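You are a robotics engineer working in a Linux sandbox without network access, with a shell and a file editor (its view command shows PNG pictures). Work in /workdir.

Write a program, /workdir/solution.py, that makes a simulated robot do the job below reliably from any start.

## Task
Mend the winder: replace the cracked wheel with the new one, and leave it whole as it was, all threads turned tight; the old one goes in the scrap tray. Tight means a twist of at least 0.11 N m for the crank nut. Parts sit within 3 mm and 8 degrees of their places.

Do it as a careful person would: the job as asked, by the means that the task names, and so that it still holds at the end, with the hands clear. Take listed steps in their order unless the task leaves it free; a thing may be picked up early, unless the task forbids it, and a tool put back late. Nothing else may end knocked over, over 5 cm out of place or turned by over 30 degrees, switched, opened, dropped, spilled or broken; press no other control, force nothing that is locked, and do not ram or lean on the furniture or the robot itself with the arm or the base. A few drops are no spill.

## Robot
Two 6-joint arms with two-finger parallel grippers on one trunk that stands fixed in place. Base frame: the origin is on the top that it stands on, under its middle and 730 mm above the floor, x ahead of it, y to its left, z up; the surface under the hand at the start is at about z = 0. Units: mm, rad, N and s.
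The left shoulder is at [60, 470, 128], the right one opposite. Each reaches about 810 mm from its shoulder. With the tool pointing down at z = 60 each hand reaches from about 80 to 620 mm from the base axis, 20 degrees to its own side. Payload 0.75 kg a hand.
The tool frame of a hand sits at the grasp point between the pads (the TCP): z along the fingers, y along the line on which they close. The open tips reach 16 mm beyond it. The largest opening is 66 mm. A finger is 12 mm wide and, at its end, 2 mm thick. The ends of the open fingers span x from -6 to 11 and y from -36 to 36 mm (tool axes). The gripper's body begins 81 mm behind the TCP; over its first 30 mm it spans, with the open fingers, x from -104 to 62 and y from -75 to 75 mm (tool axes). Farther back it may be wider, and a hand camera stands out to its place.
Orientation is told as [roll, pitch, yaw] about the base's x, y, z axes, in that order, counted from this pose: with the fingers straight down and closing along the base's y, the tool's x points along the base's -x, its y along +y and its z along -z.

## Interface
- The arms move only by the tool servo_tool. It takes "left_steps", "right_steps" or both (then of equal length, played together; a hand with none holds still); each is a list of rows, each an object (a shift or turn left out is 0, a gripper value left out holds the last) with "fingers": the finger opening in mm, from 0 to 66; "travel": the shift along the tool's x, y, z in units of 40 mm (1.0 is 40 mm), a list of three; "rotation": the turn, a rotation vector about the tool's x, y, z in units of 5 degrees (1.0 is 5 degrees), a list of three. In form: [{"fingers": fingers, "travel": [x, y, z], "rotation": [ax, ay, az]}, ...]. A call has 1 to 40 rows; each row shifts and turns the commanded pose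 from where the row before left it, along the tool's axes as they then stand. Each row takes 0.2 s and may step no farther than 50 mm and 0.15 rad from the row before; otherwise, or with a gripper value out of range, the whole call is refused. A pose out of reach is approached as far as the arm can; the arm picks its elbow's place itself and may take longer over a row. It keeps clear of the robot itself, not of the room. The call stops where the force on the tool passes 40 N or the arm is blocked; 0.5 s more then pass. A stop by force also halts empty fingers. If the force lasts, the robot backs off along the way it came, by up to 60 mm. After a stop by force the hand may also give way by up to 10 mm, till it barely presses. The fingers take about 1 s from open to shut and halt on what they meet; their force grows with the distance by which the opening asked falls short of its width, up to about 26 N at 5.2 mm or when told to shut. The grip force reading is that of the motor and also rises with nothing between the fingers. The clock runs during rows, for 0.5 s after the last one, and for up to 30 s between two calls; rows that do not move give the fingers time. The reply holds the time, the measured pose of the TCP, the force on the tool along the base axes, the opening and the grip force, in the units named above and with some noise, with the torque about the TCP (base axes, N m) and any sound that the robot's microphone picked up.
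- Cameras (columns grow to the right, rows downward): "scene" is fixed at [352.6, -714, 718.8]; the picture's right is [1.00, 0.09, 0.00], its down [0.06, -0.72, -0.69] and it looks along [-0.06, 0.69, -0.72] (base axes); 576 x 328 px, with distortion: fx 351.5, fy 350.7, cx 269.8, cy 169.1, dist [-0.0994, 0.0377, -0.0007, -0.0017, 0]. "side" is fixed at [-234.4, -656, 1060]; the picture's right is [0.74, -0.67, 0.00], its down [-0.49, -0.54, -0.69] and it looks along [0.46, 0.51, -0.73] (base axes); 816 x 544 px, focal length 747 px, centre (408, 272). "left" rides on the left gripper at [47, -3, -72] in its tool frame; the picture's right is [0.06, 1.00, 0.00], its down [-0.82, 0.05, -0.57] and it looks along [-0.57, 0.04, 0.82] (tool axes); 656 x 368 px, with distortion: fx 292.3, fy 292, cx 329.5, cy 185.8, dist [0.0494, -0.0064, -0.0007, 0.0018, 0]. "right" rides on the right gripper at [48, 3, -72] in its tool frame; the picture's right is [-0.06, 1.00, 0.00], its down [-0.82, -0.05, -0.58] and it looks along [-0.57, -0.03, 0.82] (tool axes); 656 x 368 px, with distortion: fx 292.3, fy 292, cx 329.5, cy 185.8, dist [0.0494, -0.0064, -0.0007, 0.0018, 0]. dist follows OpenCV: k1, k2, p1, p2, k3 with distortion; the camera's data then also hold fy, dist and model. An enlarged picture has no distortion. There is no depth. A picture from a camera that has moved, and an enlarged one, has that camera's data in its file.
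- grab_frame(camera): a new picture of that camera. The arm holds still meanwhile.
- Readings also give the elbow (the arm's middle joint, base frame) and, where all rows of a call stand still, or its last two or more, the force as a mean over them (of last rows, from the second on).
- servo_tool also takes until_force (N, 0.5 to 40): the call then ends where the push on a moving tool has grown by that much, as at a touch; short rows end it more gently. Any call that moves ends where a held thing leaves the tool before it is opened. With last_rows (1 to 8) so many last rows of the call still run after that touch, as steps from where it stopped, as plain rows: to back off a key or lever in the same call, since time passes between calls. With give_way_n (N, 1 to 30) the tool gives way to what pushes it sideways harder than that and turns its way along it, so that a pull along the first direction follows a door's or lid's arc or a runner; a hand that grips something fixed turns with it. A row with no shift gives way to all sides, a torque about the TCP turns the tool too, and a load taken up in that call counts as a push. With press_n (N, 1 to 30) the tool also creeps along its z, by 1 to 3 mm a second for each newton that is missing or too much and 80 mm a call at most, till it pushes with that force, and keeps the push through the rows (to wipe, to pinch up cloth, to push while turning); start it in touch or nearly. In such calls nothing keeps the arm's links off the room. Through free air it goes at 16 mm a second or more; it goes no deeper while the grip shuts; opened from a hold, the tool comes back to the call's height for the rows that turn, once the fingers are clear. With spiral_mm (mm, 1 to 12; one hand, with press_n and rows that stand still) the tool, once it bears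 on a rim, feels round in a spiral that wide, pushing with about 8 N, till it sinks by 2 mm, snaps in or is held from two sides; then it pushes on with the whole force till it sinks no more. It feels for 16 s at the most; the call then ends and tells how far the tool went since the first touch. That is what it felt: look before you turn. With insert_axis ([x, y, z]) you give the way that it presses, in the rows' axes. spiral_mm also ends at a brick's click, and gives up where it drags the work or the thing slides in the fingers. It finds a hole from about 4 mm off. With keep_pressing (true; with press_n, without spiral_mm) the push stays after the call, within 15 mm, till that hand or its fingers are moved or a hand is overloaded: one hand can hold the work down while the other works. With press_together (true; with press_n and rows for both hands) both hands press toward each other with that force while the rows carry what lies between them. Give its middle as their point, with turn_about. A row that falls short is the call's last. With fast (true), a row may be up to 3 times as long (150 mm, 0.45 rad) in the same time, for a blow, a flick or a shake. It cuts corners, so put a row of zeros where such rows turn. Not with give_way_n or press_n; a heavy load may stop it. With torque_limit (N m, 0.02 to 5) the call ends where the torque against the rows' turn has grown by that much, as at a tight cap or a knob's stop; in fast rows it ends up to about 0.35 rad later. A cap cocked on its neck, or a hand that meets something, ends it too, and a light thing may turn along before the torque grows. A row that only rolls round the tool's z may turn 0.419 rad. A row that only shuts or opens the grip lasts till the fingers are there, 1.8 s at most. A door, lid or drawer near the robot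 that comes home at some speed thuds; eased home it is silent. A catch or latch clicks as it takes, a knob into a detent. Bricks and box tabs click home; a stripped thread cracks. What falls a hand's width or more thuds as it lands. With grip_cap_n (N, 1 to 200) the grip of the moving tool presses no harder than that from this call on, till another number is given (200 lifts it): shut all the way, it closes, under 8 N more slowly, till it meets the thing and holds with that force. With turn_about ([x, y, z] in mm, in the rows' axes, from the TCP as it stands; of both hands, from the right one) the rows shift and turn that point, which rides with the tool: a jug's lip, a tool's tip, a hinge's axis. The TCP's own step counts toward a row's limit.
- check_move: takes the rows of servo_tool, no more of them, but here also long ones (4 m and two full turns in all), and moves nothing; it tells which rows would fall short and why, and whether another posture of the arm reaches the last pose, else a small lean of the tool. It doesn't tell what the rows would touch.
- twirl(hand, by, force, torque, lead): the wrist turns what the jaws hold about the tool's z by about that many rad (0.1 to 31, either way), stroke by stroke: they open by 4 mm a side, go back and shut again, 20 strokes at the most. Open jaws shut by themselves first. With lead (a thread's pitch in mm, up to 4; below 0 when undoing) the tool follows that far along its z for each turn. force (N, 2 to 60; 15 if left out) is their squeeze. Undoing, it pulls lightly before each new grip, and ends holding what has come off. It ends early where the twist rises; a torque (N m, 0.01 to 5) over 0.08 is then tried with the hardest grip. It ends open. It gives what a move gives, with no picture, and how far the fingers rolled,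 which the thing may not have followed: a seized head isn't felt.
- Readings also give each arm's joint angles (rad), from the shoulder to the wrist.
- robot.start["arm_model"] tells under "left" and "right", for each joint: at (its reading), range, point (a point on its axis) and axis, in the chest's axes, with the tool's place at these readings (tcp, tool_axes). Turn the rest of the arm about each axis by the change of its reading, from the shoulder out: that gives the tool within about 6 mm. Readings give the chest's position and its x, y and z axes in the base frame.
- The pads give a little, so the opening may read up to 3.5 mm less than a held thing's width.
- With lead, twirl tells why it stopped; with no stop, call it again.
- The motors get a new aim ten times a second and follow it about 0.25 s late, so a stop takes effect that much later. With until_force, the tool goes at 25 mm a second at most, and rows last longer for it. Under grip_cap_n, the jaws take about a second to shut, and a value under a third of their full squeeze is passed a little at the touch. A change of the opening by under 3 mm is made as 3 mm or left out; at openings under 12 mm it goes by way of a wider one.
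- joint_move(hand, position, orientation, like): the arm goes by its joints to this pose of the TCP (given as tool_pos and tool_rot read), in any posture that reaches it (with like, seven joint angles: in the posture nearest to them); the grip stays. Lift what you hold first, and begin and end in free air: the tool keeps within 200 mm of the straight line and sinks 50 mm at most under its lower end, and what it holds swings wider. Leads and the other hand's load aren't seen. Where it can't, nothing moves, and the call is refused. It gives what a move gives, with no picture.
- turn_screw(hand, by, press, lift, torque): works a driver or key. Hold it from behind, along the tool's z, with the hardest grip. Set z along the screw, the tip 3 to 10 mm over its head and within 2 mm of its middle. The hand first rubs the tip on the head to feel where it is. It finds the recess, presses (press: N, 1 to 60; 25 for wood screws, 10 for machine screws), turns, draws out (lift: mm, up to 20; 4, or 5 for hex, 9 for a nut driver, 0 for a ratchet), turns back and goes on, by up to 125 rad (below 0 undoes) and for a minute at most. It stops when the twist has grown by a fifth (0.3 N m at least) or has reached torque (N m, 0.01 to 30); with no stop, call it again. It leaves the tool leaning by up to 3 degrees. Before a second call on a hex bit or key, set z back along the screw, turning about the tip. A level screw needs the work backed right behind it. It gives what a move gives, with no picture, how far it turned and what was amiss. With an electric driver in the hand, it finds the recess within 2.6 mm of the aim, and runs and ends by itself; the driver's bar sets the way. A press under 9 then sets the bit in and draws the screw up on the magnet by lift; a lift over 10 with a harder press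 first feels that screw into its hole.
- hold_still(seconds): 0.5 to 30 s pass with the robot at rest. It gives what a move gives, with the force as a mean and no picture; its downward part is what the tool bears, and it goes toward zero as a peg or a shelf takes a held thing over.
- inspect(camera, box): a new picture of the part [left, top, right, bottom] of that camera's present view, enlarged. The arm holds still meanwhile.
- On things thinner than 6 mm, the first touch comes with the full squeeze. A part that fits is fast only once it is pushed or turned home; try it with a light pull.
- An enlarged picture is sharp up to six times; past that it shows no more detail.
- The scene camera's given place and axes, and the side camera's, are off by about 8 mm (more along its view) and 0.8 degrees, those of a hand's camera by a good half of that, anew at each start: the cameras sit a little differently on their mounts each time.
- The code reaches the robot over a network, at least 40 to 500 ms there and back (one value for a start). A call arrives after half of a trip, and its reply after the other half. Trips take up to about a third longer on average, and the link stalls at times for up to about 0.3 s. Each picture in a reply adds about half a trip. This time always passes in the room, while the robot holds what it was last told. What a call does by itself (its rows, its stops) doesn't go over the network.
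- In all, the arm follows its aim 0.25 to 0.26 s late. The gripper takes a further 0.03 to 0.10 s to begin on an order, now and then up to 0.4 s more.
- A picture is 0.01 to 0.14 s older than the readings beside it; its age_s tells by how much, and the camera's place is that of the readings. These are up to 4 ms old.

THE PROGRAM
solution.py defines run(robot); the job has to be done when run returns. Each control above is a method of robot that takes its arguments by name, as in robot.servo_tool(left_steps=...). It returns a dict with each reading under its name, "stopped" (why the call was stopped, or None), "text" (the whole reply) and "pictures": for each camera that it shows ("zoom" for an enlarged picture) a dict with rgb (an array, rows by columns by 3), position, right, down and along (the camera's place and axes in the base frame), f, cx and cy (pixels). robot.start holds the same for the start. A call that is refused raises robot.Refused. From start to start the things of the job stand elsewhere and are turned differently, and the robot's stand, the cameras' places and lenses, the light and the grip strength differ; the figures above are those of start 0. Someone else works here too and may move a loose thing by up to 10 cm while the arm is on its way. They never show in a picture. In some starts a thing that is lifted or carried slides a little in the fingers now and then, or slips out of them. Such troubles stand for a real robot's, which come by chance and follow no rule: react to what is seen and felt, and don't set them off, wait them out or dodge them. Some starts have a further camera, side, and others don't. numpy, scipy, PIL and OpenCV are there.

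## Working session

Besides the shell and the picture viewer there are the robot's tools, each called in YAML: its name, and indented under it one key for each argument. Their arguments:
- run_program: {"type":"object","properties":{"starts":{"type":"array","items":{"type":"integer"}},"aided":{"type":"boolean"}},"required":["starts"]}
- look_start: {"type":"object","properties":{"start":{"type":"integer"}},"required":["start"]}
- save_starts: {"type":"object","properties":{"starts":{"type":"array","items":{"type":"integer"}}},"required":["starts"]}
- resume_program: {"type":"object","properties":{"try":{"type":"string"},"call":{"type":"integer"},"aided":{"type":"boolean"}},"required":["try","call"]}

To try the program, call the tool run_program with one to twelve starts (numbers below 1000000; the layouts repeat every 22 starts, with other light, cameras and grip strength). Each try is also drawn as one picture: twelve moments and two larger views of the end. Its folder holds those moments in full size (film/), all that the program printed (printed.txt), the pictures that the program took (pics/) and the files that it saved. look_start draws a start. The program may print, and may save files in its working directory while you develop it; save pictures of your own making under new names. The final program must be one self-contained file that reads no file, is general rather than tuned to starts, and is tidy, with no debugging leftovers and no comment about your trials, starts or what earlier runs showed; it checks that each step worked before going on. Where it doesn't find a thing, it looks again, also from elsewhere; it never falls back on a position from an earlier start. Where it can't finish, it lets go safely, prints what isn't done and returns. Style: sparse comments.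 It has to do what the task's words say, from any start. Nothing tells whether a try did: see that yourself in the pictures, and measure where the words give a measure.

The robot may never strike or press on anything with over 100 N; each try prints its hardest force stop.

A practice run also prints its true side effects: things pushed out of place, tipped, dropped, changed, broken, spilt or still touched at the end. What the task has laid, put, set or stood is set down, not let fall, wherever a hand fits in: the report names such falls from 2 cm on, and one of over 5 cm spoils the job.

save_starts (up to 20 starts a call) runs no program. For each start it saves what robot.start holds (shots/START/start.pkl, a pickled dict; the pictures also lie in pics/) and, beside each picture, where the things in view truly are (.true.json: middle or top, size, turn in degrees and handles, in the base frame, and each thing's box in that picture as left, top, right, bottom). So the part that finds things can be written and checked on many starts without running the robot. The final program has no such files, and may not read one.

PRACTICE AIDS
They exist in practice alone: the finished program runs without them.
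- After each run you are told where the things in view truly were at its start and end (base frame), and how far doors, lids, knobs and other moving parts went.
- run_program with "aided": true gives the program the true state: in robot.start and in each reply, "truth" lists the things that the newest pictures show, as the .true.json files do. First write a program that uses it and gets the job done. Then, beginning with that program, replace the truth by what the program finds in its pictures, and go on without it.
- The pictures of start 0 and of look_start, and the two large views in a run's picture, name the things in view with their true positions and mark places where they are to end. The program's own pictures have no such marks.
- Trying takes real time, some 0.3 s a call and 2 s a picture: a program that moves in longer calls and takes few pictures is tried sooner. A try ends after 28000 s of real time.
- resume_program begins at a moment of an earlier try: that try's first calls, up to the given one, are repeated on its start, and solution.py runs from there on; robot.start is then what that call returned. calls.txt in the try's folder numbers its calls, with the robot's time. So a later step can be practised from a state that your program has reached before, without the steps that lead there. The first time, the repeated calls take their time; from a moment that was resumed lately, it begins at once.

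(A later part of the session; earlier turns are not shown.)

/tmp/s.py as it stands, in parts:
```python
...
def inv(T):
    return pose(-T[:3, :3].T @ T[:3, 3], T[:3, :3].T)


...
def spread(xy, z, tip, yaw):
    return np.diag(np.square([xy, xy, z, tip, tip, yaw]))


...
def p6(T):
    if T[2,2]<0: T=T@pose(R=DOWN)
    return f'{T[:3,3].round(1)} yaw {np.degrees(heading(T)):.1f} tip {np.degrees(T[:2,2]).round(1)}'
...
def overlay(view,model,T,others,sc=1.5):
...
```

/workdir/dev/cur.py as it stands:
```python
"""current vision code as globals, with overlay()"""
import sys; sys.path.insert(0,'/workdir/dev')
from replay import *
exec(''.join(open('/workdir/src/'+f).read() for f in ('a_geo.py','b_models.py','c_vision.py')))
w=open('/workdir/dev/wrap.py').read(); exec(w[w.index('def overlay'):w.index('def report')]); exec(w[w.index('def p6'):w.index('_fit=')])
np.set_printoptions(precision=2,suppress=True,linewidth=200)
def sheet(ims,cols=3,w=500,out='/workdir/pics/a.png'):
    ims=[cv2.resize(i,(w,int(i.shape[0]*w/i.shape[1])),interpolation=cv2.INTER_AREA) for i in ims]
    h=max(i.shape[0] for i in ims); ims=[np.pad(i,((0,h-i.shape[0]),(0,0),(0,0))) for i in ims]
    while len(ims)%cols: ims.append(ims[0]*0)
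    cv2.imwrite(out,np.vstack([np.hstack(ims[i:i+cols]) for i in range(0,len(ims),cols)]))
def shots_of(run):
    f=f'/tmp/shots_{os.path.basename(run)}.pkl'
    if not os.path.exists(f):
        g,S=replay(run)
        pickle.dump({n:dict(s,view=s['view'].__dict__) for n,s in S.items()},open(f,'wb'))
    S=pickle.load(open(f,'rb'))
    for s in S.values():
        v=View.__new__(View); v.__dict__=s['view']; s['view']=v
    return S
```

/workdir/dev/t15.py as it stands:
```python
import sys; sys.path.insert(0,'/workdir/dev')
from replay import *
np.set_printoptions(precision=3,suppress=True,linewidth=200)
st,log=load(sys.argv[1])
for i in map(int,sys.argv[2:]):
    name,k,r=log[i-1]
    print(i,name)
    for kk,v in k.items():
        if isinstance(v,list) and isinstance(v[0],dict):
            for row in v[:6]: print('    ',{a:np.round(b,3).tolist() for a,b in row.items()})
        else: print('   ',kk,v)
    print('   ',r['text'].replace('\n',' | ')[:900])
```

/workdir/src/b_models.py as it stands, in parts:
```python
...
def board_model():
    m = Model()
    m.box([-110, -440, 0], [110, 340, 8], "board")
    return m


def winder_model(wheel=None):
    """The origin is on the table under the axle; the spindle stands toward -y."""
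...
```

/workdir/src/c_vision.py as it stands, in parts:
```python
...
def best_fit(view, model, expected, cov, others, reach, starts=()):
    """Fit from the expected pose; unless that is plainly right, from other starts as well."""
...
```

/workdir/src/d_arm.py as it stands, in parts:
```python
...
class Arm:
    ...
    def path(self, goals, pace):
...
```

View /workdir/runs/026_start49/film.png

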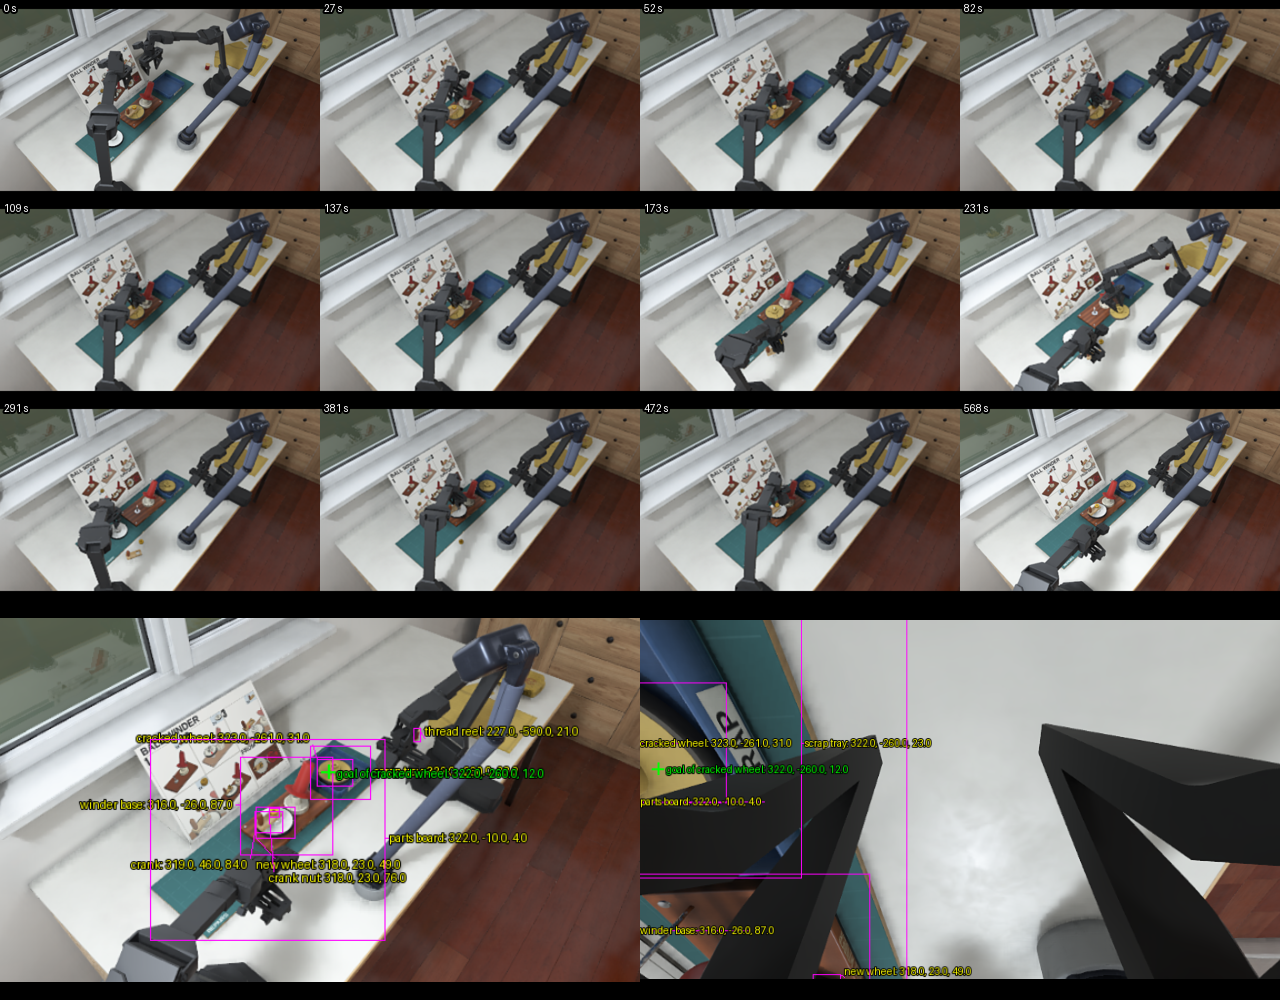

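```bash
cd /workdir; cut -c1-170 runs/026_start49/printed.txt | grep -v "see nut\|settled\|twist" | head -150
```

```text
[0 0s] ===== find the winder
[0 0s] start winder 2.5800195 320 35 0.0
[0 0s] start tray 1.4158363 305 -270 -0.08726646259971647
[0 0s] start new wheel 1.2703481 460 -50 0.0
[3 6s] see mount: n 86 share 0.88 d [-2.1 -3.5  4.7] [ 0.1  0.1 -0.2] sd [0.1 0.1 0.1] [0.1 0.2 0.1]
[3 6s] mount [ 47.04  -4.2  -70.63] [ 49.23  -0.66 -75.29]
[6 12s] see mount: n 88 share 0.94 d [ 5.2 -1.   0.6] [ 0.1 -0.  -0.3] sd [0.  0.1 0.2] [0.1 0.1 0.1]
[6 12s] mount [ 47.21   2.07 -71.6 ] [ 41.91   3.15 -72.18]
[8 16s] candidates [[1.35, 322.5, 55.0, 0.0], [1.08, 322.5, 32.5, 0.0], [0.92, 300.0, 52.5, 0.21]]
[8 16s] see winder: n 319 share 0.94 d [ 1.4 19.7 -1.3] [ 2.1  1.2 -0.2] sd [0.1 0.2 0.4] [0.2 0.1 0.1]
[8 16s]     winder [328.3  39.3   0. ] yaw -0.4 tip [ 0. -0.] | tool [322.6  63.9 217. ] yaw -89.7 tip [-0.8  1.6]
[10 21s] see winder: n 201 share 0.98 d [ 0.1  2.1 -0. ] [0.4 0.3 0.1] sd [0.2 0.1 0.2] [0.1 0.1 0.1]
[10 21s]     winder [329.7  39.    0. ] yaw -0.5 tip [-0. -0.] | tool [304.1  35.7 158.4] yaw -0.3 tip [-0.6  0.2]
[10 21s] ===== take the nut off
[13 27s] see winder: n 164 share 0.98 d [-0.4 -1.   0.1] [-0.1 -0.   0. ] sd [0.1 0.2 0.2] [0.2 0.1 0.1]
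[13 27s]     winder [329.5  38.4   0. ] yaw -0.5 tip [-0. -0.] | tool [329.2  37.  134.9] yaw -90.3 tip [0.2 0.4]
[18 35s]     nut [329.4  38.5  68.9] yaw -0.5 tip [-0.  0.] | tool [328.6  38.3  89.5] yaw 158.5 tip [ 0.4 -0.3]
[18 35s] grip [-0.8 -0.2 20.6] yaw 158.9 tip [ 0.4 -0.3]
[22 45s]     nut [329.3  38.5  69.6] yaw -0.5 tip [-0.  0.] | tool [330.4  37.7  91.6] yaw 159.3 tip [ 0.3 -0.2]
[27 52s] grip [-0.7 -0.8 20.5] yaw 159.2 tip [ 0.3 -0.4]
[31 62s]     nut [329.2  38.7  70.6] yaw -0.5 tip [-0.  0.] | tool [329.8  39.6  90.4] yaw 159.1 tip [ 0.3 -0.5]
[32 64s] grip [-0.  -0.2 19.9] yaw 159.1 tip [ 0.3 -0.3]
[36 73s]     nut [329.4  38.9  71.2] yaw -0.5 tip [-0.1  0. ] | tool [328.2  37.1  92.3] yaw 159.0 tip [ 0.1 -0.2]
[38 76s] grip [-0.9 -0.2 19.7] yaw 159.4 tip [ 0.6 -0.5]
[42 86s]     nut [329.3  38.7  72.2] yaw -0.5 tip [-0.1  0. ] | tool [329.1  40.3  91.2] yaw 159.1 tip [ 0.5 -0.9]
[46 91s] grip [-0.7  0.  20.8] yaw 159.3 tip [ 0.5 -0.6]
[50 101s]     nut [329.2  38.8  72.9] yaw -0.5 tip [-0.1  0. ] | tool [330.1  37.2  94.3] yaw 159.3 tip [-0.1 -0.2]
[52 104s] grip [-0.6 -0.1 18.9] yaw 159.3 tip [ 0.5 -0.6]
[56 114s]     nut [329.2  38.9  73.9] yaw -0.5 tip [-0.1  0. ] | tool [328.7  40.3  92.5] yaw 159.2 tip [ 0.6 -0.6]
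[59 118s] grip [-0. -1. 20.] yaw 159.0 tip [ 0.4 -0.4]
[62 124s] pull -0.0 [1.3, -3.2, -8.4]
[65 130s]     nut [329.3  38.8  74.3] yaw -0.5 tip [-0.1  0. ] | tool [329.4  39.2  94.6] yaw 158.6 tip [ 0.3 -0.2]
[65 130s] grip [ 0.2  0.4 20.3] yaw 159.1 tip [ 0.4 -0.3]
[68 137s] pull 1.2 [-0.6, -0.2, -2.2]
[69 138s] pull 1.6 [0.9, -1.9, -2.0]
[73 146s] see held nut: n 69 share 0.85 d [-0.5 -0.2  0.2] [-0.1  0.7  0. ] sd [0.3 0.1 0.3] [0.4 0.6 1.7]
[73 146s]     grip [ 0.3  0.2 20.1] yaw -0.0 tip [-0.7 -0.1]
[75 150s] set down [185.7 149.2   0.4] yaw 63.3 tip [-0.1  0.1] 8.5
[77 155s] ===== take the crank off
[80 159s] see crank: n 103 share 0.94 d [-0.5  0.3  0.3] [-2.7 -0.1 -0.1] sd [0.1 0.2 0.4] [0.4 0.4 0.1]
[80 159s]     crank [329.   38.7  58.2] yaw -0.5 tip [-0.1  2.7] | tool [331.8  52.2 122.1] yaw 89.7 tip [ 0.  -0.2]
[83 164s] pick [-0.66 -0.72  0.77 -0.   -0.   -0.  ]
[87 173s] see held crank: n 93 share 0.94 d [0.2 0.4 0.3] [-2.8  0.4  0. ] sd [0.1 0.2 0.3] [0.4 0.4 0.1]
[87 173s]     grip [-0.2  9.8 16.8] yaw 90.0 tip [-0.2 -2.9]
[89 177s] set down [155.7 209.6  -0.4] yaw -27.8 tip [ 0.2 -0.1] 7.4
[91 181s] ===== take the cracked wheel off
[94 191s] candidates [[1.04, 329.55, 35.65, -0.08], [0.82, 332.05, 58.15, -0.08], [0.74, 354.55, 48.15, -0.36]]
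[94 191s] see winder: n 85 share 0.89 d [ 0.8 -6.9 -2.7] [-1.6 -1.3  0.6] sd [0.2 0.5 0.7] [0.3 0.2 0.2]
[94 191s]     winder [328.3  38.8   0. ] yaw -1.0 tip [ 0. -0.] | tool [332.7   0.3 216.1] yaw 88.6 tip [ -5.1 -12.5]
[96 196s] see winder: n 65 share 0.90 d [-0.2 -1.8  0.6] [-0.4 -0.1 -0.2] sd [0.3 0.2 0.5] [0.2 0.2 0.1]
[96 196s]     winder [328.5  39.2   0. ] yaw -0.6 tip [ 0. -0.] | tool [306.6  41.9 157.3] yaw -0.8 tip [ -5.2 -10.8]
[98 202s] candidates [[0.78, 327.5, -257.5, 0.0], [0.67, 327.5, -280.0, 0.0], [0.65, 350.0, -257.5, -0.09]]
[101 209s] see cracked wheel: n 121 share 0.99 d [-0.7  0.9  0.7] [ 0.6  0.5 -0. ] sd [0.3 0.3 0.2] [2.4 2.1 5.8]
[101 209s]     cracked wheel [328.2  39.7  30.5] yaw -0.6 tip [ 0.5 -0.5] | tool [319.   36.4 106. ] yaw -165.4 tip [-23.9  -6.1]
[106 217s] pick [-0.38 -0.28 -0.22 -0.01 -0.01 -0.  ]
[108 223s] ===== put the cracked wheel in the tray
[114 239s] tray [   0.25  327.5  -262.5     0.  ] [   0.25  327.5  -262.5     0.  ] [ 327.5 -257.5    8. ] yaw 0.0 tip [0. 0.]
[116 242s] see held cracked wheel: n 94 share 0.97 d [-0.1  0.2 -0.8] [0.1 0.  0. ] sd [0.1 0.1 0.1] [0.1 0.1 1.7]
[116 242s]     grip [-8.7 -2.1 29.5] yaw -165.1 tip [-23.9  -5.6]
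[118 246s] set down [ 328.3 -261.6   12.7] yaw 164.9 tip [-0.1 -0. ] 5.1
[121 251s] see cracked wheel: n 136 share 0.90 d [ 0.3  0.8 -0.7] [-0.1  0.3 -0. ] sd [0.1 0.1 0.2] [0.4 0.4 5.8]
[121 251s]     cracked wheel [ 328.1 -262.    11.6] yaw 164.9 tip [-0.3 -0. ] | tool [ 337.1 -261.9   92.9] yaw 0.2 tip [24.5 -0.9]
[121 251s] ===== fit the new wheel
[124 259s] candidates [[0.61, 460.0, -65.0, 0.0], [0.6, 310.0, -95.0, 0.0], [0.57, 625.0, -37.5, 0.0]]
[124 259s] see new wheel: n 16 share 0.12 d [-7.6 -4.1 -0. ] [-1.4 -0.9 -0.1] sd [1.9 2.2 3.2] [1.6 1.  5.8]
[124 259s] see new wheel: n 11 share 0.08 d [-6.4  0.1 -0.8] [ 0.1  0.1 -0. ] sd [1.6 2.2 2.6] [0.4 0.4 5.8]
[124 259s] see new wheel: n 13 share 0.29 d [-4.1  7.3 -0.1] [-1.4 -0.5  0. ] sd [1.3 1.5 3.1] [2.2 1.4 5.8]
[124 259s] see new wheel: n 19 share 0.28 d [-2.8 10.1 -1.7] [-0.5  0.5 -0.2] sd [0.6 2.2 2.6] [2.7 2.  5.8]
[124 259s] see new wheel: n 11 share 0.13 d [-1.2  9.3 -1.4] [0.  0.2 0.5] sd [2.6 1.8 3. ] [0.5 0.4 5.8]
[126 262s] candidates [[0.57, 485.0, 87.5, 0.0], [0.55, 557.5, 62.5, 0.0], [0.47, 577.5, 10.0, 0.0]]
[126 262s] see new wheel: n 20 share 0.21 d [-1.8  6.5 -1.5] [2.7 0.5 0.2] sd [1.8 1.2 2.9] [1.3 1.3 5.8]
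[126 262s] see new wheel: n 22 share 0.22 d [-6.2  3.2 -0.7] [0.1 0.1 0.1] sd [0.8 0.6 1.9] [0.3 0.3 5.8]
[126 262s] see new wheel: n 13 share 0.09 d [-0.4  1.8 -0.3] [0.  0.  0.1] sd [1.1 0.9 1.3] [0.4 0.3 5.8]
[126 262s] see new wheel: n 5 share 0.06 d [-6.5 -5.1 -0.6] [ 0.   0.1 -0.4] sd [2.2 1.1 2.7] [0.4 0.4 5.8]
[128 266s] candidates [[0.69, 482.5, -262.5, 0.0], [0.58, 620.0, -277.5, 0.0], [0.52, 482.5, -240.0, 0.0]]
[128 266s] see new wheel: n 18 share 0.14 d [ 1.1 -4.4  2.3] [-0.4 -0.1 -0. ] sd [1.7 2.7 3.9] [3.2 2.4 5.8]
[128 266s] see new wheel: n 18 share 0.14 d [ 4.4 -6.6  3.6] [-0.3 -0.2  0. ] sd [1.1 2.4 3.6] [0.6 0.7 5.8]
[128 266s] see new wheel: n 32 share 0.31 d [ 7.3 -0.3  1.8] [ 0.  -0.2 -0. ] sd [2.5 2.7 1.9] [0.5 0.5 5.8]
[128 266s] see new wheel: n 11 share 0.11 d [ 1.1 -2.1  0.4] [-0.2  1.6  0.1] sd [2.2 5.4 3.5] [3.4 1.8 5.8]
[128 266s] see new wheel: n 11 share 0.11 d [ 5.  -0.2  1.1] [-0.1 -0.1  0.1] sd [1.2 4.5 4.2] [0.6 0.8 5.8]
[130 270s] candidates [[0.78, 315.0, -92.5, 0.0], [0.64, 465.0, -67.5, 0.0], [0.56, 200.0, -100.0, 0.0]]
[130 270s] see new wheel: n 23 share 0.19 d [ 3.  -7.4 -0.5] [-0.6  0.3  0. ] sd [1.  0.2 1.3] [0.9 0.8 5.8]
[130 270s] see new wheel: n 7 share 0.17 d [ 2.2 -0.2  0.2] [-0.1 -0.   0. ] sd [0.7 3.7 3.7] [3.5 3.4 5.8]
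[130 270s] see new wheel: n 17 share 0.13 d [ 7.5 -2.   1.6] [ 0.7  0.1 -0. ] sd [1.7 1.8 2.2] [1.3 1.1 5.8]
[130 270s] see new wheel: n 15 share 0.14 d [-2.9  6.8 -2. ] [0.1 0.2 0.2] sd [1.5 1.4 2.6] [0.5 0.4 5.8]
[130 270s] see new wheel: n 1 share 0.01 d [-2.6 -4.   1.1] [ 0.5 -0.4  0.2] sd [7.6 6.5 3.5] [3.4 3.4 5.8]
[130 270s] see new wheel: n 1 share 0.01 d [-2.  -4.6  0.8] [-0.1  0.   0.2] sd [8.  4.4 3. ] [0.5 0.5 5.8]
[132 273s] candidates [[0.6, 627.5, -152.5, 0.0], [0.54, 462.5, -75.0, 0.0], [0.46, 642.5, -47.5, 0.0]]
[132 273s] see new wheel: n 33 share 0.36 d [-0.5 -5.3  0.9] [-0.  -0.1 -0.3] sd [2.3 2.1 2.1] [0.5 0.4 5.8]
[132 273s] see new wheel: n 13 share 0.11 d [-9.2  1.3 -1.1] [ 0.3 -1.8 -0.1] sd [2.2 2.6 3.6] [1.8 1.1 5.8]
[132 273s] see new wheel: n 14 share 0.11 d [-4.9 -5.3 -0.5] [-0.   0.1 -0. ] sd [1.1 1.7 2.4] [0.5 0.4 5.8]
[132 273s] see new wheel: n 14 share 0.17 d [4.6 2.3 1. ] [-0.1 -0.1  0.1] sd [2.9 1.8 2.2] [0.5 0.4 5.8]
[134 276s] candidates [[0.54, 175.0, 20.0, 0.0], [0.54, 172.5, -130.0, 0.0], [0.51, 170.0, -152.5, 0.0]]
[134 276s] see new wheel: n 10 share 0.09 d [-6.   1.4 -0.1] [-0.1 -0.2 -0.1] sd [0.9 2.8 3.5] [3.5 3.4 5.8]
[134 276s] see new wheel: n 10 share 0.09 d [-6.6  1.3 -0.2] [ 0.   0.1 -0.1] sd [0.5 2.3 2.7] [0.5 0.4 5.8]
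[134 276s] see new wheel: n 12 share 0.11 d [-4.6  1.3 -0.3] [-0.3  0.  -0.2] sd [1.1 4.4 3.7] [3.4 3.3 5.8]
[134 276s] see new wheel: n 12 share 0.10 d [-5.9 -0.1  0. ] [-0.   0.  -0.3] sd [0.6 3.8 3.2] [0.5 0.4 5.8]
[134 276s] see new wheel: n 12 share 0.09 d [-2.9 -1.5  0.7] [-0.4 -0.3 -0.2] sd [1.  4.8 3.8] [3.4 3.3 5.8]
[134 276s] see new wheel: n 10 share 0.08 d [-4.3 -0.2  0. ] [-0.   0.  -0.2] sd [0.7 4.5 3.3] [0.5 0.4 5.8]
[136 280s] candidates [[0.6, 310.0, -92.5, 0.0], [0.5, 310.0, -70.0, 0.0], [0.46, 475.0, 17.5, 0.0]]
[136 280s] see new wheel: n 11 share 0.17 d [ 3.3 -6.1  0.4] [-0.2  0.3  0.1] sd [0.9 1.1 2.7] [2.  3.1 5.8]
[136 280s] see new wheel: n 20 share 0.21 d [10.   7.1 -0.6] [-1.1  0.1  0.2] sd [0.7 2.6 3.3] [2.8 1.9 5.8]
[136 280s] see new wheel: n 10 share 0.10 d [ 1.   7.2 -1.3] [-0.1  0.4  0. ] sd [2.2 3.1 3.2] [2.4 3.  5.8]
[136 280s] see new wheel: n 24 share 0.33 d [ 4.1  0.4 -2.1] [-0.5 -0.2  0.1] sd [1.3 2.  1.5] [2.3 2.  5.8]
[136 280s] see new wheel: n 25 share 0.20 d [ 7.2  2.3 -0.4] [-1.4  1.8  0.2] sd [1.5 0.9 1.9] [1.2 0.7 5.8]
[136 280s] see new wheel: n 18 share 0.15 d [6.1 4.2 0.9] [-0.1 -0.1  0.2] sd [1.2 1.1 2.1] [0.4 0.4 5.8]
[138 285s] candidates [[0.91, 312.5, 222.5, 0.0], [0.48, 175.0, 90.0, 0.0], [0.45, 175.0, 157.5, 0.0]]
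[138 285s] see new wheel: n 47 share 0.91 d [ 0.2  6.3 -0.4] [0.1 0.  0.2] sd [0.8 0.5 1.6] [0.5 0.4 5.8]
[138 285s]     new wheel [309.4 227.9   8. ] yaw 0.0 tip [-0. -0.] | tool [208.7 181.5 180.7] yaw -90.4 tip [-0.1  1.2]
[141 291s] see new wheel: n 8 share 0.08 d [-2.4  0.7 -0.4] [ 0.1  0.1 -0.1] sd [0.9 0.5 2.1] [0.5 0.4 5.8]
[143 296s] candidates [[1.44, 321.92, 175.37, 0.0], [0.68, 324.42, 152.87, 0.0], [0.62, 344.42, 175.37, 0.0]]
[143 296s] see new wheel: n 139 share 0.97 d [ 2.2 -1.7  0.5] [-0.2 -0.   0.1] sd [0.2 0.4 0.6] [0.3 0.3 5.8]
[143 296s]     new wheel [323.2 179.    8. ] yaw 0.0 tip [0. 0.] | tool [307.2 264.4 176.4] yaw -89.8 tip [-0.1 -0. ]
[145 301s] see new wheel: n 119 share 0.98 d [1.5 0.4 0.2] [0.1 0.1 0. ] sd [0.1 0.1 0.2] [0.2 0.2 5.8]
[145 301s]     new wheel [324.5 178.9   8.1] yaw 0.0 tip [ 0.1 -0. ] | tool [325.1 180.3  86.9] yaw -0.1 tip [ 0.3 -0.2]
[146 301s] see new wheel: n 37 share 1.00 d [-0.  -0.1 -0. ] [ 0.1  0.  -0. ] sd [0.1 0.1 0.2] [0.1 0.1 5.8]
[146 301s]     new wheel [324.6 178.7   8.2] yaw 0.0 tip [ 0.1 -0. ] | tool [325.1 180.2  86.9] yaw -0.1 tip [ 0.3 -0.1]
[146 301s] boss 24.000000000000007 3.1205403983950966
[148 306s] pick [ 0.2   0.34 -0.11 -0.   -0.    0.  ]
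[152 313s] see winder: n 14 share 0.27 d [-2.1 -0.7 -0.5] [ 0.1  0.  -2.4] sd [1.7 1.2 1.7] [0.3 0.3 0.8]
[152 313s] see winder: n 73 share 0.93 d [ -2.5 -21.   -1.1] [-0.1  0.2 -2.8] sd [0.6 0.4 0.7] [0.2 0.1 0.2]
[152 313s]     winder [327.7  20.4   0. ] yaw -2.7 tip [ 0. -0.] | tool [230.6  41.  120.2] yaw 90.5 tip [ 0.2 -0.4]
[154 316s] see held new wheel: n 104 share 1.00 d [0.2 0.2 0. ] [0.1 0.2 0. ] sd [0.1 0.1 0.1] [0.1 0.2 0.1]
[154 316s]     grip [-0.2  1.6 31.4] yaw 90.2 tip [-0.1  0.1]
[160 325s] slip [ 0.6  0.8 47.6] yaw -0.0 tip [-0.  -0.2] wanted 48.3 [3.7, -5.4, 0.0]
[161 327s] slip [-1.   0.6 40.8] yaw 0.2 tip [ 0.1 -0. ] wanted 42.6 [-0.7, 0.7, -0.7]
[162 328s] slip [ 0.1  0.4 36.6] yaw 0.1 tip [ 0.  -0.1] wanted 35.8 [0.1, 0.0, 0.5]
[163 330s] slip [-0.   0.6 28.8] yaw -0.1 tip [-0.1 -0. ] wanted 27.6 [0.9, -0.3, 0.5]
[164 332s] slip [ 0.1  0.1 21. ] yaw -0.1 tip [-0.3  0.1] wanted 19.8 [0.4, -0.5, 0.4]
[165 334s] slip [ 0.3  0.1 13.2] yaw 0.0 tip [-0.4  0.1] wanted 12.0 [0.0, -0.1, 1.1]
[166 336s] slip [0.1 0.1 4.9] yaw 0.0 tip [-0.4  0.1] wanted 4.2 [-0.1, 0.2, 0.8]
[167 338s] slip [0.2 0.2 1.3] yaw -0.0 tip [-0.3  0.3] wanted -1.5 [-0.1, 0.9, 5.7]
[170 342s] see new wheel: n 111 share 0.97 d [-0.5 -0.3 -0.6] [ 1.2  0.5 -0. ] sd [0.1 0.1 0.2] [0.3 0.3 5.8]
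[170 342s]     new wheel [327.8  20.4  30.7] yaw -2.7 tip [ 0.4 -1.2] | tool [327.3  23.6 112.9] yaw 87.6 tip [-0.4  0.3]
[170 342s] ===== fit the crank
[172 344s] see winder: n 149 share 0.97 d [-0.3  0.1  1.1] [-0.1  0.1 -0. ] sd [0.1 0.1 0.2] [0.2 0.2 0.2]
[172 344s]     winder [327.9  20.7   0. ] yaw -2.7 tip [0. 0.] | tool [327.1  22.3 112.1] yaw 87.0 tip [-0.2  0.2]
[173 344s] boss -0.9999999999999887 2.7444295371699714
[176 349s] see crank: n 96 share 0.81 d [ 0.4 -0.2  0.2] [-0.1 -0.1  0.3] sd [0.1 0.1 0.4] [0.3 0.3 0.1]
[176 349s]     crank [155.8 209.5  -0. ] yaw -27.6 tip [0. 0.] | tool [159.5 215.4  70.7] yaw 62.3 tip [-0.3  0.6]
[181 358s] pick [ 0.69 -0.49 -0.7   0.   -0.    0.  ]
[185 365s] see winder: n 110 share 1.00 d [-0.1 -0.1  0. ] [ 0.   0.1 -0.1] sd [0.1 0.2 0.3] [0.2 0.2 0.2]
[185 365s]     winder [328.1  20.6   0. ] yaw -2.8 tip [0. 0.] | tool [332.3  57.7 108.2] yaw 87.4 tip [ 0.1 -0.5]
[186 365s] see held crank: n 88 share 0.88 d [ 0.3  0.8 -0.4] [ 0.3 -0.2  0.2] sd [0.1 0.2 0.3] [0.4 0.3 0.1]
[186 365s]     grip [-0.2  9.1 18.7] yaw 89.5 tip [-0.   0.2]
[197 381s] slip [ 0.7 -1.1 10.1] yaw 0.0 tip [-0.3  0.6] wanted 6.4 [-0.6, 0.7, 3.1]
[198 383s] slip [-0.   0.7  5.7] yaw 0.0 tip [-0.2  0.2] wanted 5.1 [-0.6, 0.9, 0.1]
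[199 384s] slip [0.7 0.1 4. ] yaw 0.0 tip [-0.3  0.3] wanted 0.7 [-0.3, 0.8, 0.8]
[200 386s] slip [-0.   0.8  0.1] yaw 0.0 tip [-0.3  0.2] wanted -1.0 [-1.9, 1.6, 1.7]
[201 387s] slip [-0.1  0.3  0.1] yaw 0.0 tip [0.  0.2] wanted -1.5 [-3.1, 3.9, 0.1]
```

```bash
cd /workdir; cat > dev/t23.py <<'EOF'
import sys; sys.path.insert(0,'/workdir/dev')
from cur import *
run=sys.argv[1]; S=shots_of('/workdir/runs/'+run)
ims=[]
for n in map(int,sys.argv[2:]):
    s=S[n]; W=s['poses']['winder']; v=s['view']
    im=overlay(v,winder_model(),inv(s['cam'])@W,[(board_model(),inv(s['cam'])@s['poses']['board'])],1.0)
    cv2.putText(im,str(n),(5,25),0,0.9,(0,0,255),2); ims.append(im)
    f=best_fit(v,winder_model(),inv(s['cam'])@W,spread(20,2,0.01,0.1),[(board_model(),inv(s['cam'])@s['poses']['board'])],22)
    print(n,f.count,round(f.share,2),p6(s['cam']@f.pose),'| tool',p6(s['tool']))
sheet(ims,3,520)
EOF
python3 dev/t23.py 026_start49 124 126 128 130 132 134 136 138 141 143 145 152; sed -n 122,153p runs/026_start49/calls.txt | cut -c1-160
```

```text
124 58 1.0 [327.7  20.9   0.3] yaw -3.1 tip [-0.1 -0.1] | tool [404.7  -8.6 163.5] yaw -90.1 tip [-11.2  15.3]
126 179 0.91 [326.2  20.8   0.4] yaw -3.1 tip [-0.1 -0. ] | tool [401.1  77.4 172.2] yaw -89.7 tip [-0.7  0.4]
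128 0 0.0 [328.9  39.1   0. ] yaw -0.5 tip [ 0. -0.] | tool [ 398.4 -105.4  197.1] yaw -89.8 tip [-20.4  33.4]
130 109 0.98 [327.7  20.3   0.2] yaw -3.1 tip [0.  0.1] | tool [369.2 -16.5 176.8] yaw -90.1 tip [-8.4 13.9]
132 69 1.0 [327.4  21.1   0.2] yaw -3.1 tip [0.1 0. ] | tool [400.6 -13.4 177.1] yaw -89.9 tip [-11.5  16.6]
134 144 0.95 [327.6  18.1  -1. ] yaw -3.2 tip [-0.   0.2] | tool [208.2  31.3 175.1] yaw -90.2 tip [0.2 0.4]
136 178 0.93 [326.3  20.8  -0.1] yaw -3.1 tip [-0.  -0.1] | tool [360.1  37.3 176.2] yaw -89.8 tip [-1.9  2.7]
138 100 0.74 [325.1  18.5   0.5] yaw -3.4 tip [0.3 0.1] | tool [208.7 181.5 180.7] yaw -90.4 tip [-0.1  1.2]
141 3 0.19 [341.9  45.7  -0. ] yaw -2.2 tip [0. 0.] | tool [310.  229.7  87.5] yaw 0.0 tip [-0.  -0.1]
143 241 0.88 [323.   20.1   0.8] yaw -3.4 tip [ 0.1 -0. ] | tool [307.2 264.4 176.4] yaw -89.8 tip [-0.1 -0. ]
145 13 1.0 [328.6  18.9   0.1] yaw -3.1 tip [-0. -0.] | tool [325.1 180.3  86.9] yaw -0.1 tip [ 0.3 -0.2]
152 73 0.9 [327.7  20.4  -0. ] yaw -2.7 tip [ 0. -0.] | tool [230.6  41.  120.2] yaw 90.5 tip [ 0.2 -0.4]
122 255.4 s servo_tool
123 259.1 s servo_tool
124 259.4 s grab_frame
125 262.4 s servo_tool
126 262.7 s grab_frame
127 266.3 s servo_tool
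128 266.6 s grab_frame
129 269.9 s servo_tool
130 270.2 s grab_frame
131 272.9 s servo_tool
132 273.2 s grab_frame
133 276.4 s servo_tool
134 276.8 s grab_frame
135 280.4 s servo_tool
136 280.7 s grab_frame
137 284.7 s servo_tool
138 285.0 s grab_frame
139 286.8 s servo_tool
140 291.0 s servo_tool
141 291.4 s grab_frame
142 296.1 s servo_tool
143 296.4 s grab_frame
144 300.9 s servo_tool
145 301.2 s grab_frame
146 301.8 s inspect
147 303.9 s servo_tool
148 305.5 s servo_tool
149 307.1 s servo_tool
150 309.2 s servo_tool
151 313.0 s servo_tool
152 313.4 s grab_frame
153 316.5 s servo_tool
```

View /workdir/pics/a.png

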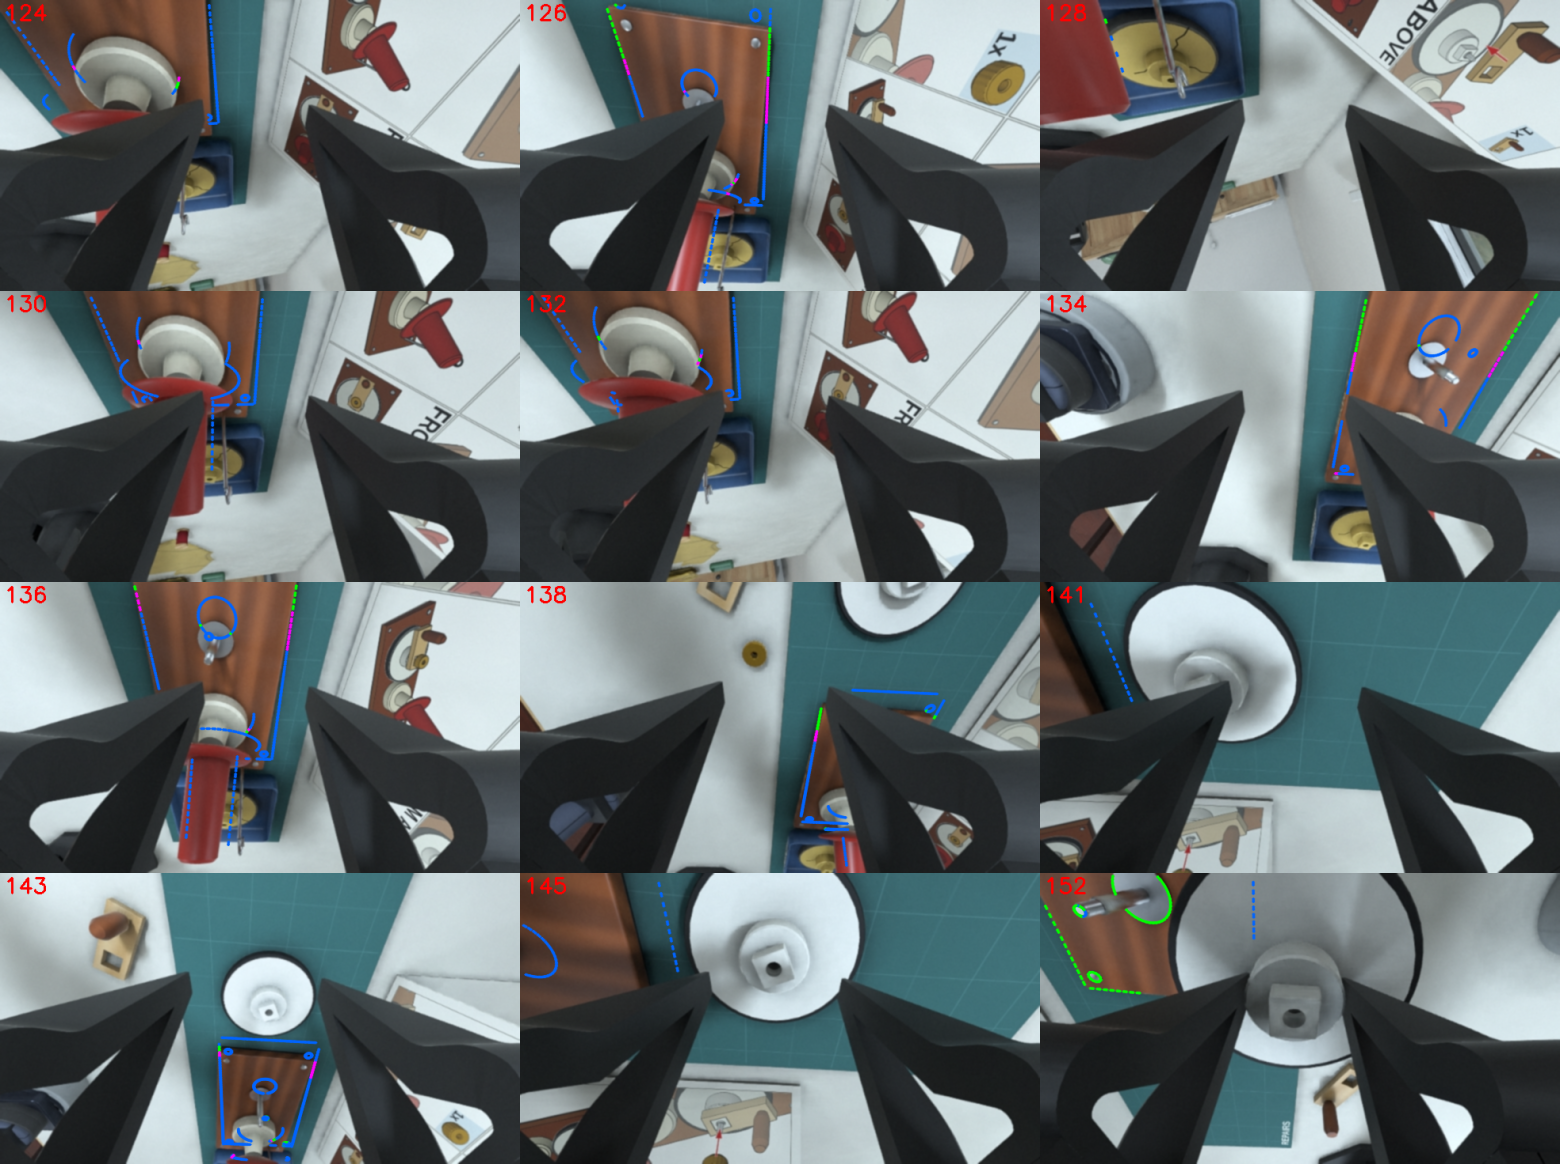

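```bash
cd /workdir; sed -n 100,122p runs/026_start49/calls.txt | tr '\n' ';'; python3 dev/t23.py 026_start49 101 112 114 121; cat dev/t13.py; python3 dev/t15.py runs/026_start49 106 107 108 109 110 123 | cut -c1-600
```

```text
100 209.3 s servo_tool;101 209.7 s grab_frame;102 211.9 s servo_tool;103 213.1 s servo_tool;104 214.7 s servo_tool;105 216.0 s servo_tool;106 217.2 s servo_tool;107 218.8 s servo_tool;108 222.7 s servo_tool;109 231.0 s servo_tool;110 233.9 s servo_tool;111 236.5 s servo_tool;112 236.8 s grab_frame;113 239.3 s servo_tool;114 239.6 s grab_frame;115 242.4 s servo_tool;116 242.7 s inspect;117 244.8 s servo_tool;118 246.4 s servo_tool;119 248.7 s servo_tool;120 250.7 s servo_tool;121 251.1 s grab_frame;122 255.4 s servo_tool;101 85 0.59 [328.4  39.8   0.3] yaw -0.4 tip [0.1 0.1] | tool [319.   36.4 106. ] yaw -165.4 tip [-23.9  -6.1]
112 0 0.0 [328.8  39.    0. ] yaw -0.5 tip [ 0. -0.] | tool [ 336.4 -258.1   89.4] yaw 0.3 tip [24.9 -0.5]
114 0 0.0 [328.8  39.    0. ] yaw -0.5 tip [ 0. -0.] | tool [ 280.  -313.3   91. ] yaw -0.1 tip [24.6 -0.5]
121 0 0.0 [328.9  39.1   0. ] yaw -0.5 tip [ 0. -0.] | tool [ 337.1 -261.9   92.9] yaw 0.2 tip [24.5 -0.9]
import sys; sys.path.insert(0,'/workdir/dev')
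from replay import *
run=sys.argv[1]; lo,hi=int(sys.argv[2]),int(sys.argv[3])
code=open(f'{run}/solution.py').read()
code=code.replace("        self.lag_cov[:, 0, 0] += 0.0007 ** 2","        say('F', 'move',((path[-1]-before)*1e3).round(0),'way',way.astype(int),'miss',((path[-1]-self.q)*1e3).round(1),'lag',(self.lag[:,0]*1e3).round(0),(self.lag[:,1]*1e3).round(1),'xyz',(self.tool(path[-1])[:3,3]-self.tool()[:3,3]).round(1))\n        self.lag_cov[:, 0, 0] += 0.0007 ** 2")
open('/tmp/s.py','w').write(code)
import io,contextlib
b=io.StringIO()
with contextlib.redirect_stdout(b): replay(run,'/tmp/s.py',quiet=False,until=hi)
for l in b.getvalue().split('\n'):
    if l.startswith('[') and int(l[1:].split()[0])>=lo: print(l[:260])
106 servo_tool
     {'travel': [-0.119, 0.007, 0.033], 'rotation': [-0.054, -0.133, -0.189]}
     {}
    clock: 217.2 | left_tool_pos: [120.2, 299.7, 104.0] | left_tool_rot: [-0.012, 0.028, -1.564] | left_force: [1.1, -0.9, 0.0] | left_torque: [0.01, -0.04, -0.01] | left_finger_gap: 44.9 | left_grasp_force: 0.1 | left_joint angles: [1.229, -0.492, 0.0, 2.463, 0.003, 1.203, -0.337] | left_elbow: [30.0, 554.1, 421.0] | right_tool_pos: [316.2, 37.4, 61.2] | right_tool_rot: [0.047, 0.461, -2.859] | right_force: [-0.8, 0.9, -1.3] | right_torque: [0.04, -0.01, 0.01] | right_finger_gap: 55.9 | right_grasp_force: 0.0 | right_joint angles: [1.241, 0.668, 0.0, 1.197, -0.459, 1.084, -1.997] | right_elbo
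107 servo_tool
     {'fingers': 0.0}
     {}
    clock: 218.8 | left_tool_pos: [120.2, 299.7, 104.0] | left_tool_rot: [-0.012, 0.028, -1.564] | left_force: [0.1, -1.4, -0.8] | left_mean force: [0.03, -0.29, 0.15] | left_torque: [-0.01, -0.01, 0.04] | left_finger_gap: 44.9 | left_grasp_force: 0.0 | left_joint angles: [1.229, -0.492, 0.0, 2.464, 0.003, 1.203, -0.337] | left_elbow: [30.0, 554.1, 421.0] | right_tool_pos: [316.6, 36.9, 60.8] | right_tool_rot: [0.047, 0.461, -2.859] | right_force: [1.1, 0.7, 0.7] | right_mean force: [0.71, 1.16, 0.26] | right_torque: [-0.07, -0.04, -0.04] | right_finger_gap: 38.0 | right_grasp_force: 32.9 | ri
108 servo_tool
     {'travel': [0.243, 0.031, -0.259], 'rotation': [0.14, 0.12, 0.147]}
     {'travel': [0.048, 0.007, -0.099], 'rotation': [-0.002, -0.0, 0.003]}
     {'travel': [0.048, 0.004, -0.099], 'rotation': [-0.002, -0.0, 0.003]}
     {'travel': [0.05, 0.005, -0.098], 'rotation': [-0.002, -0.0, 0.003]}
     {'travel': [0.048, 0.004, -0.099], 'rotation': [-0.002, -0.0, 0.003]}
     {'travel': [0.048, 0.004, -0.099], 'rotation': [-0.002, -0.0, 0.003]}
    clock: 222.7 | left_tool_pos: [120.2, 299.8, 104.0] | left_tool_rot: [-0.014, 0.028, -1.564] | left_force: [0.0, 0.1, -0.1] | left_torque: [0.02, -0.01, 0.0] | left_finger_gap: 44.9 | left_grasp_force: 0.1 | left_joint angles: [1.227, -0.492, 0.0, 2.464, 0.003, 1.203, -0.337] | left_elbow: [30.0, 554.1, 421.0] | right_tool_pos: [316.0, 34.7, 117.9] | right_tool_rot: [0.054, 0.454, -2.864] | right_force: [-0.1, 0.2, -3.3] | right_torque: [0.03, 0.01, -0.05] | right_finger_gap: 38.0 | right_grasp_force: 32.7 | right_joint angles: [1.239, 0.618, 0.0, 1.091, -0.426, 1.237, -2.066] | right_elbo
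109 servo_tool
     {'travel': [0.099, 0.053, -0.261], 'rotation': [-0.085, -0.081, 0.009]}
     {'travel': [0.17, 0.021, -0.354], 'rotation': [-0.006, -0.003, 0.015]}
     {'travel': [-0.045, 0.065, -0.017], 'rotation': [0.007, -0.311, 1.387]}
     {'travel': [-0.084, 0.033, -0.034], 'rotation': [-0.005, -0.314, 1.217]}
     {'travel': [-0.082, 0.041, -0.035], 'rotation': [-0.038, -0.311, 1.217]}
     {'travel': [-0.076, 0.05, -0.032], 'rotation': [-0.071, -0.306, 1.217]}
    clock: 231.0 | left_tool_pos: [120.2, 299.8, 104.0] | left_tool_rot: [-0.014, 0.028, -1.564] | left_force: [0.5, -1.2, -0.3] | left_torque: [0.02, -0.01, 0.03] | left_finger_gap: 44.9 | left_grasp_force: 0.0 | left_joint angles: [1.227, -0.492, 0.0, 2.464, 0.003, 1.203, -0.337] | left_elbow: [30.0, 554.1, 421.0] | right_tool_pos: [206.5, -23.3, 105.4] | right_tool_rot: [-0.023, 0.417, 0.009] | right_force: [-0.6, 0.0, 0.3] | right_torque: [-0.05, 0.01, 0.0] | right_finger_gap: 38.0 | right_grasp_force: 32.2 | right_joint angles: [1.105, 0.571, 0.0, 1.204, 0.358, 1.587, 1.058] | right_elbow
110 servo_tool
     {'travel': [0.07, -0.507, -0.223], 'rotation': [-0.173, -0.184, -0.062]}
     {'travel': [0.017, -0.507, 0.015], 'rotation': [0.011, 0.015, -0.017]}
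     {'travel': [0.019, -0.505, 0.013], 'rotation': [0.01, 0.014, -0.016]}
     {'travel': [0.019, -0.505, 0.016], 'rotation': [0.01, 0.014, -0.013]}
     {'travel': [0.019, -0.505, 0.017], 'rotation': [0.011, 0.014, -0.011]}
     {'travel': [0.021, -0.502, 0.015], 'rotation': [0.011, 0.014, -0.009]}
    clock: 233.9 | left_tool_pos: [120.2, 299.8, 104.0] | left_tool_rot: [-0.014, 0.028, -1.564] | left_force: [-0.4, 0.1, -0.1] | left_torque: [-0.01, -0.01, 0.01] | left_finger_gap: 44.9 | left_grasp_force: 0.1 | left_joint angles: [1.227, -0.492, 0.0, 2.464, 0.003, 1.203, -0.337] | left_elbow: [30.0, 554.1, 421.0] | right_tool_pos: [204.0, -205.5, 109.4] | right_tool_rot: [-0.018, 0.422, 0.017] | right_force: [2.2, 2.4, -0.9] | right_torque: [-0.04, 0.03, -0.04] | right_finger_gap: 38.0 | right_grasp_force: 32.8 | right_joint angles: [0.873, 0.075, 0.0, 1.95, 0.307, 1.424, 0.757] | right_el
123 servo_tool
     {'travel': [-0.061, 0.028, -0.799], 'rotation': [-0.084, -0.176, -0.081]}
     {'travel': [-0.634, 0.616, 0.019], 'rotation': [-0.141, -0.063, 0.022]}
     {'travel': [-0.621, 0.583, -0.068], 'rotation': [-0.188, -0.27, -0.001]}
     {'travel': [-0.625, 0.584, -0.047], 'rotation': [-0.19, -0.269, -0.001]}
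     {'travel': [-0.623, 0.587, -0.022], 'rotation': [-0.192, -0.269, -0.002]}
     {'travel': [-0.626, 0.587, 0.005], 'rotation': [-0.193, -0.269, -0.002]}
    clock: 259.1 | left_tool_pos: [401.4, -0.4, 160.5] | left_tool_rot: [0.18, -0.239, -1.586] | left_force: [-3.3, 4.5, -0.8] | left_torque: [-0.04, 0.01, 0.01] | left_finger_gap: 44.9 | left_grasp_force: 0.1 | left_joint angles: [0.944, 0.62, 0.0, 0.904, -0.003, 1.319, -0.62] | left_elbow: [191.0, 289.1, 338.0] | right_tool_pos: [125.8, -295.9, 107.1] | right_tool_rot: [-0.03, 0.018, 1.601] | right_force: [1.8, 2.7, 1.1] | right_torque: [0.05, 0.0, 0.01] | right_finger_gap: 52.9 | right_grasp_force: 0.1 | right_joint angles: [1.246, -0.497, 0.0, 2.456, -0.037, 1.189, -0.342] | right_elbow: [
```

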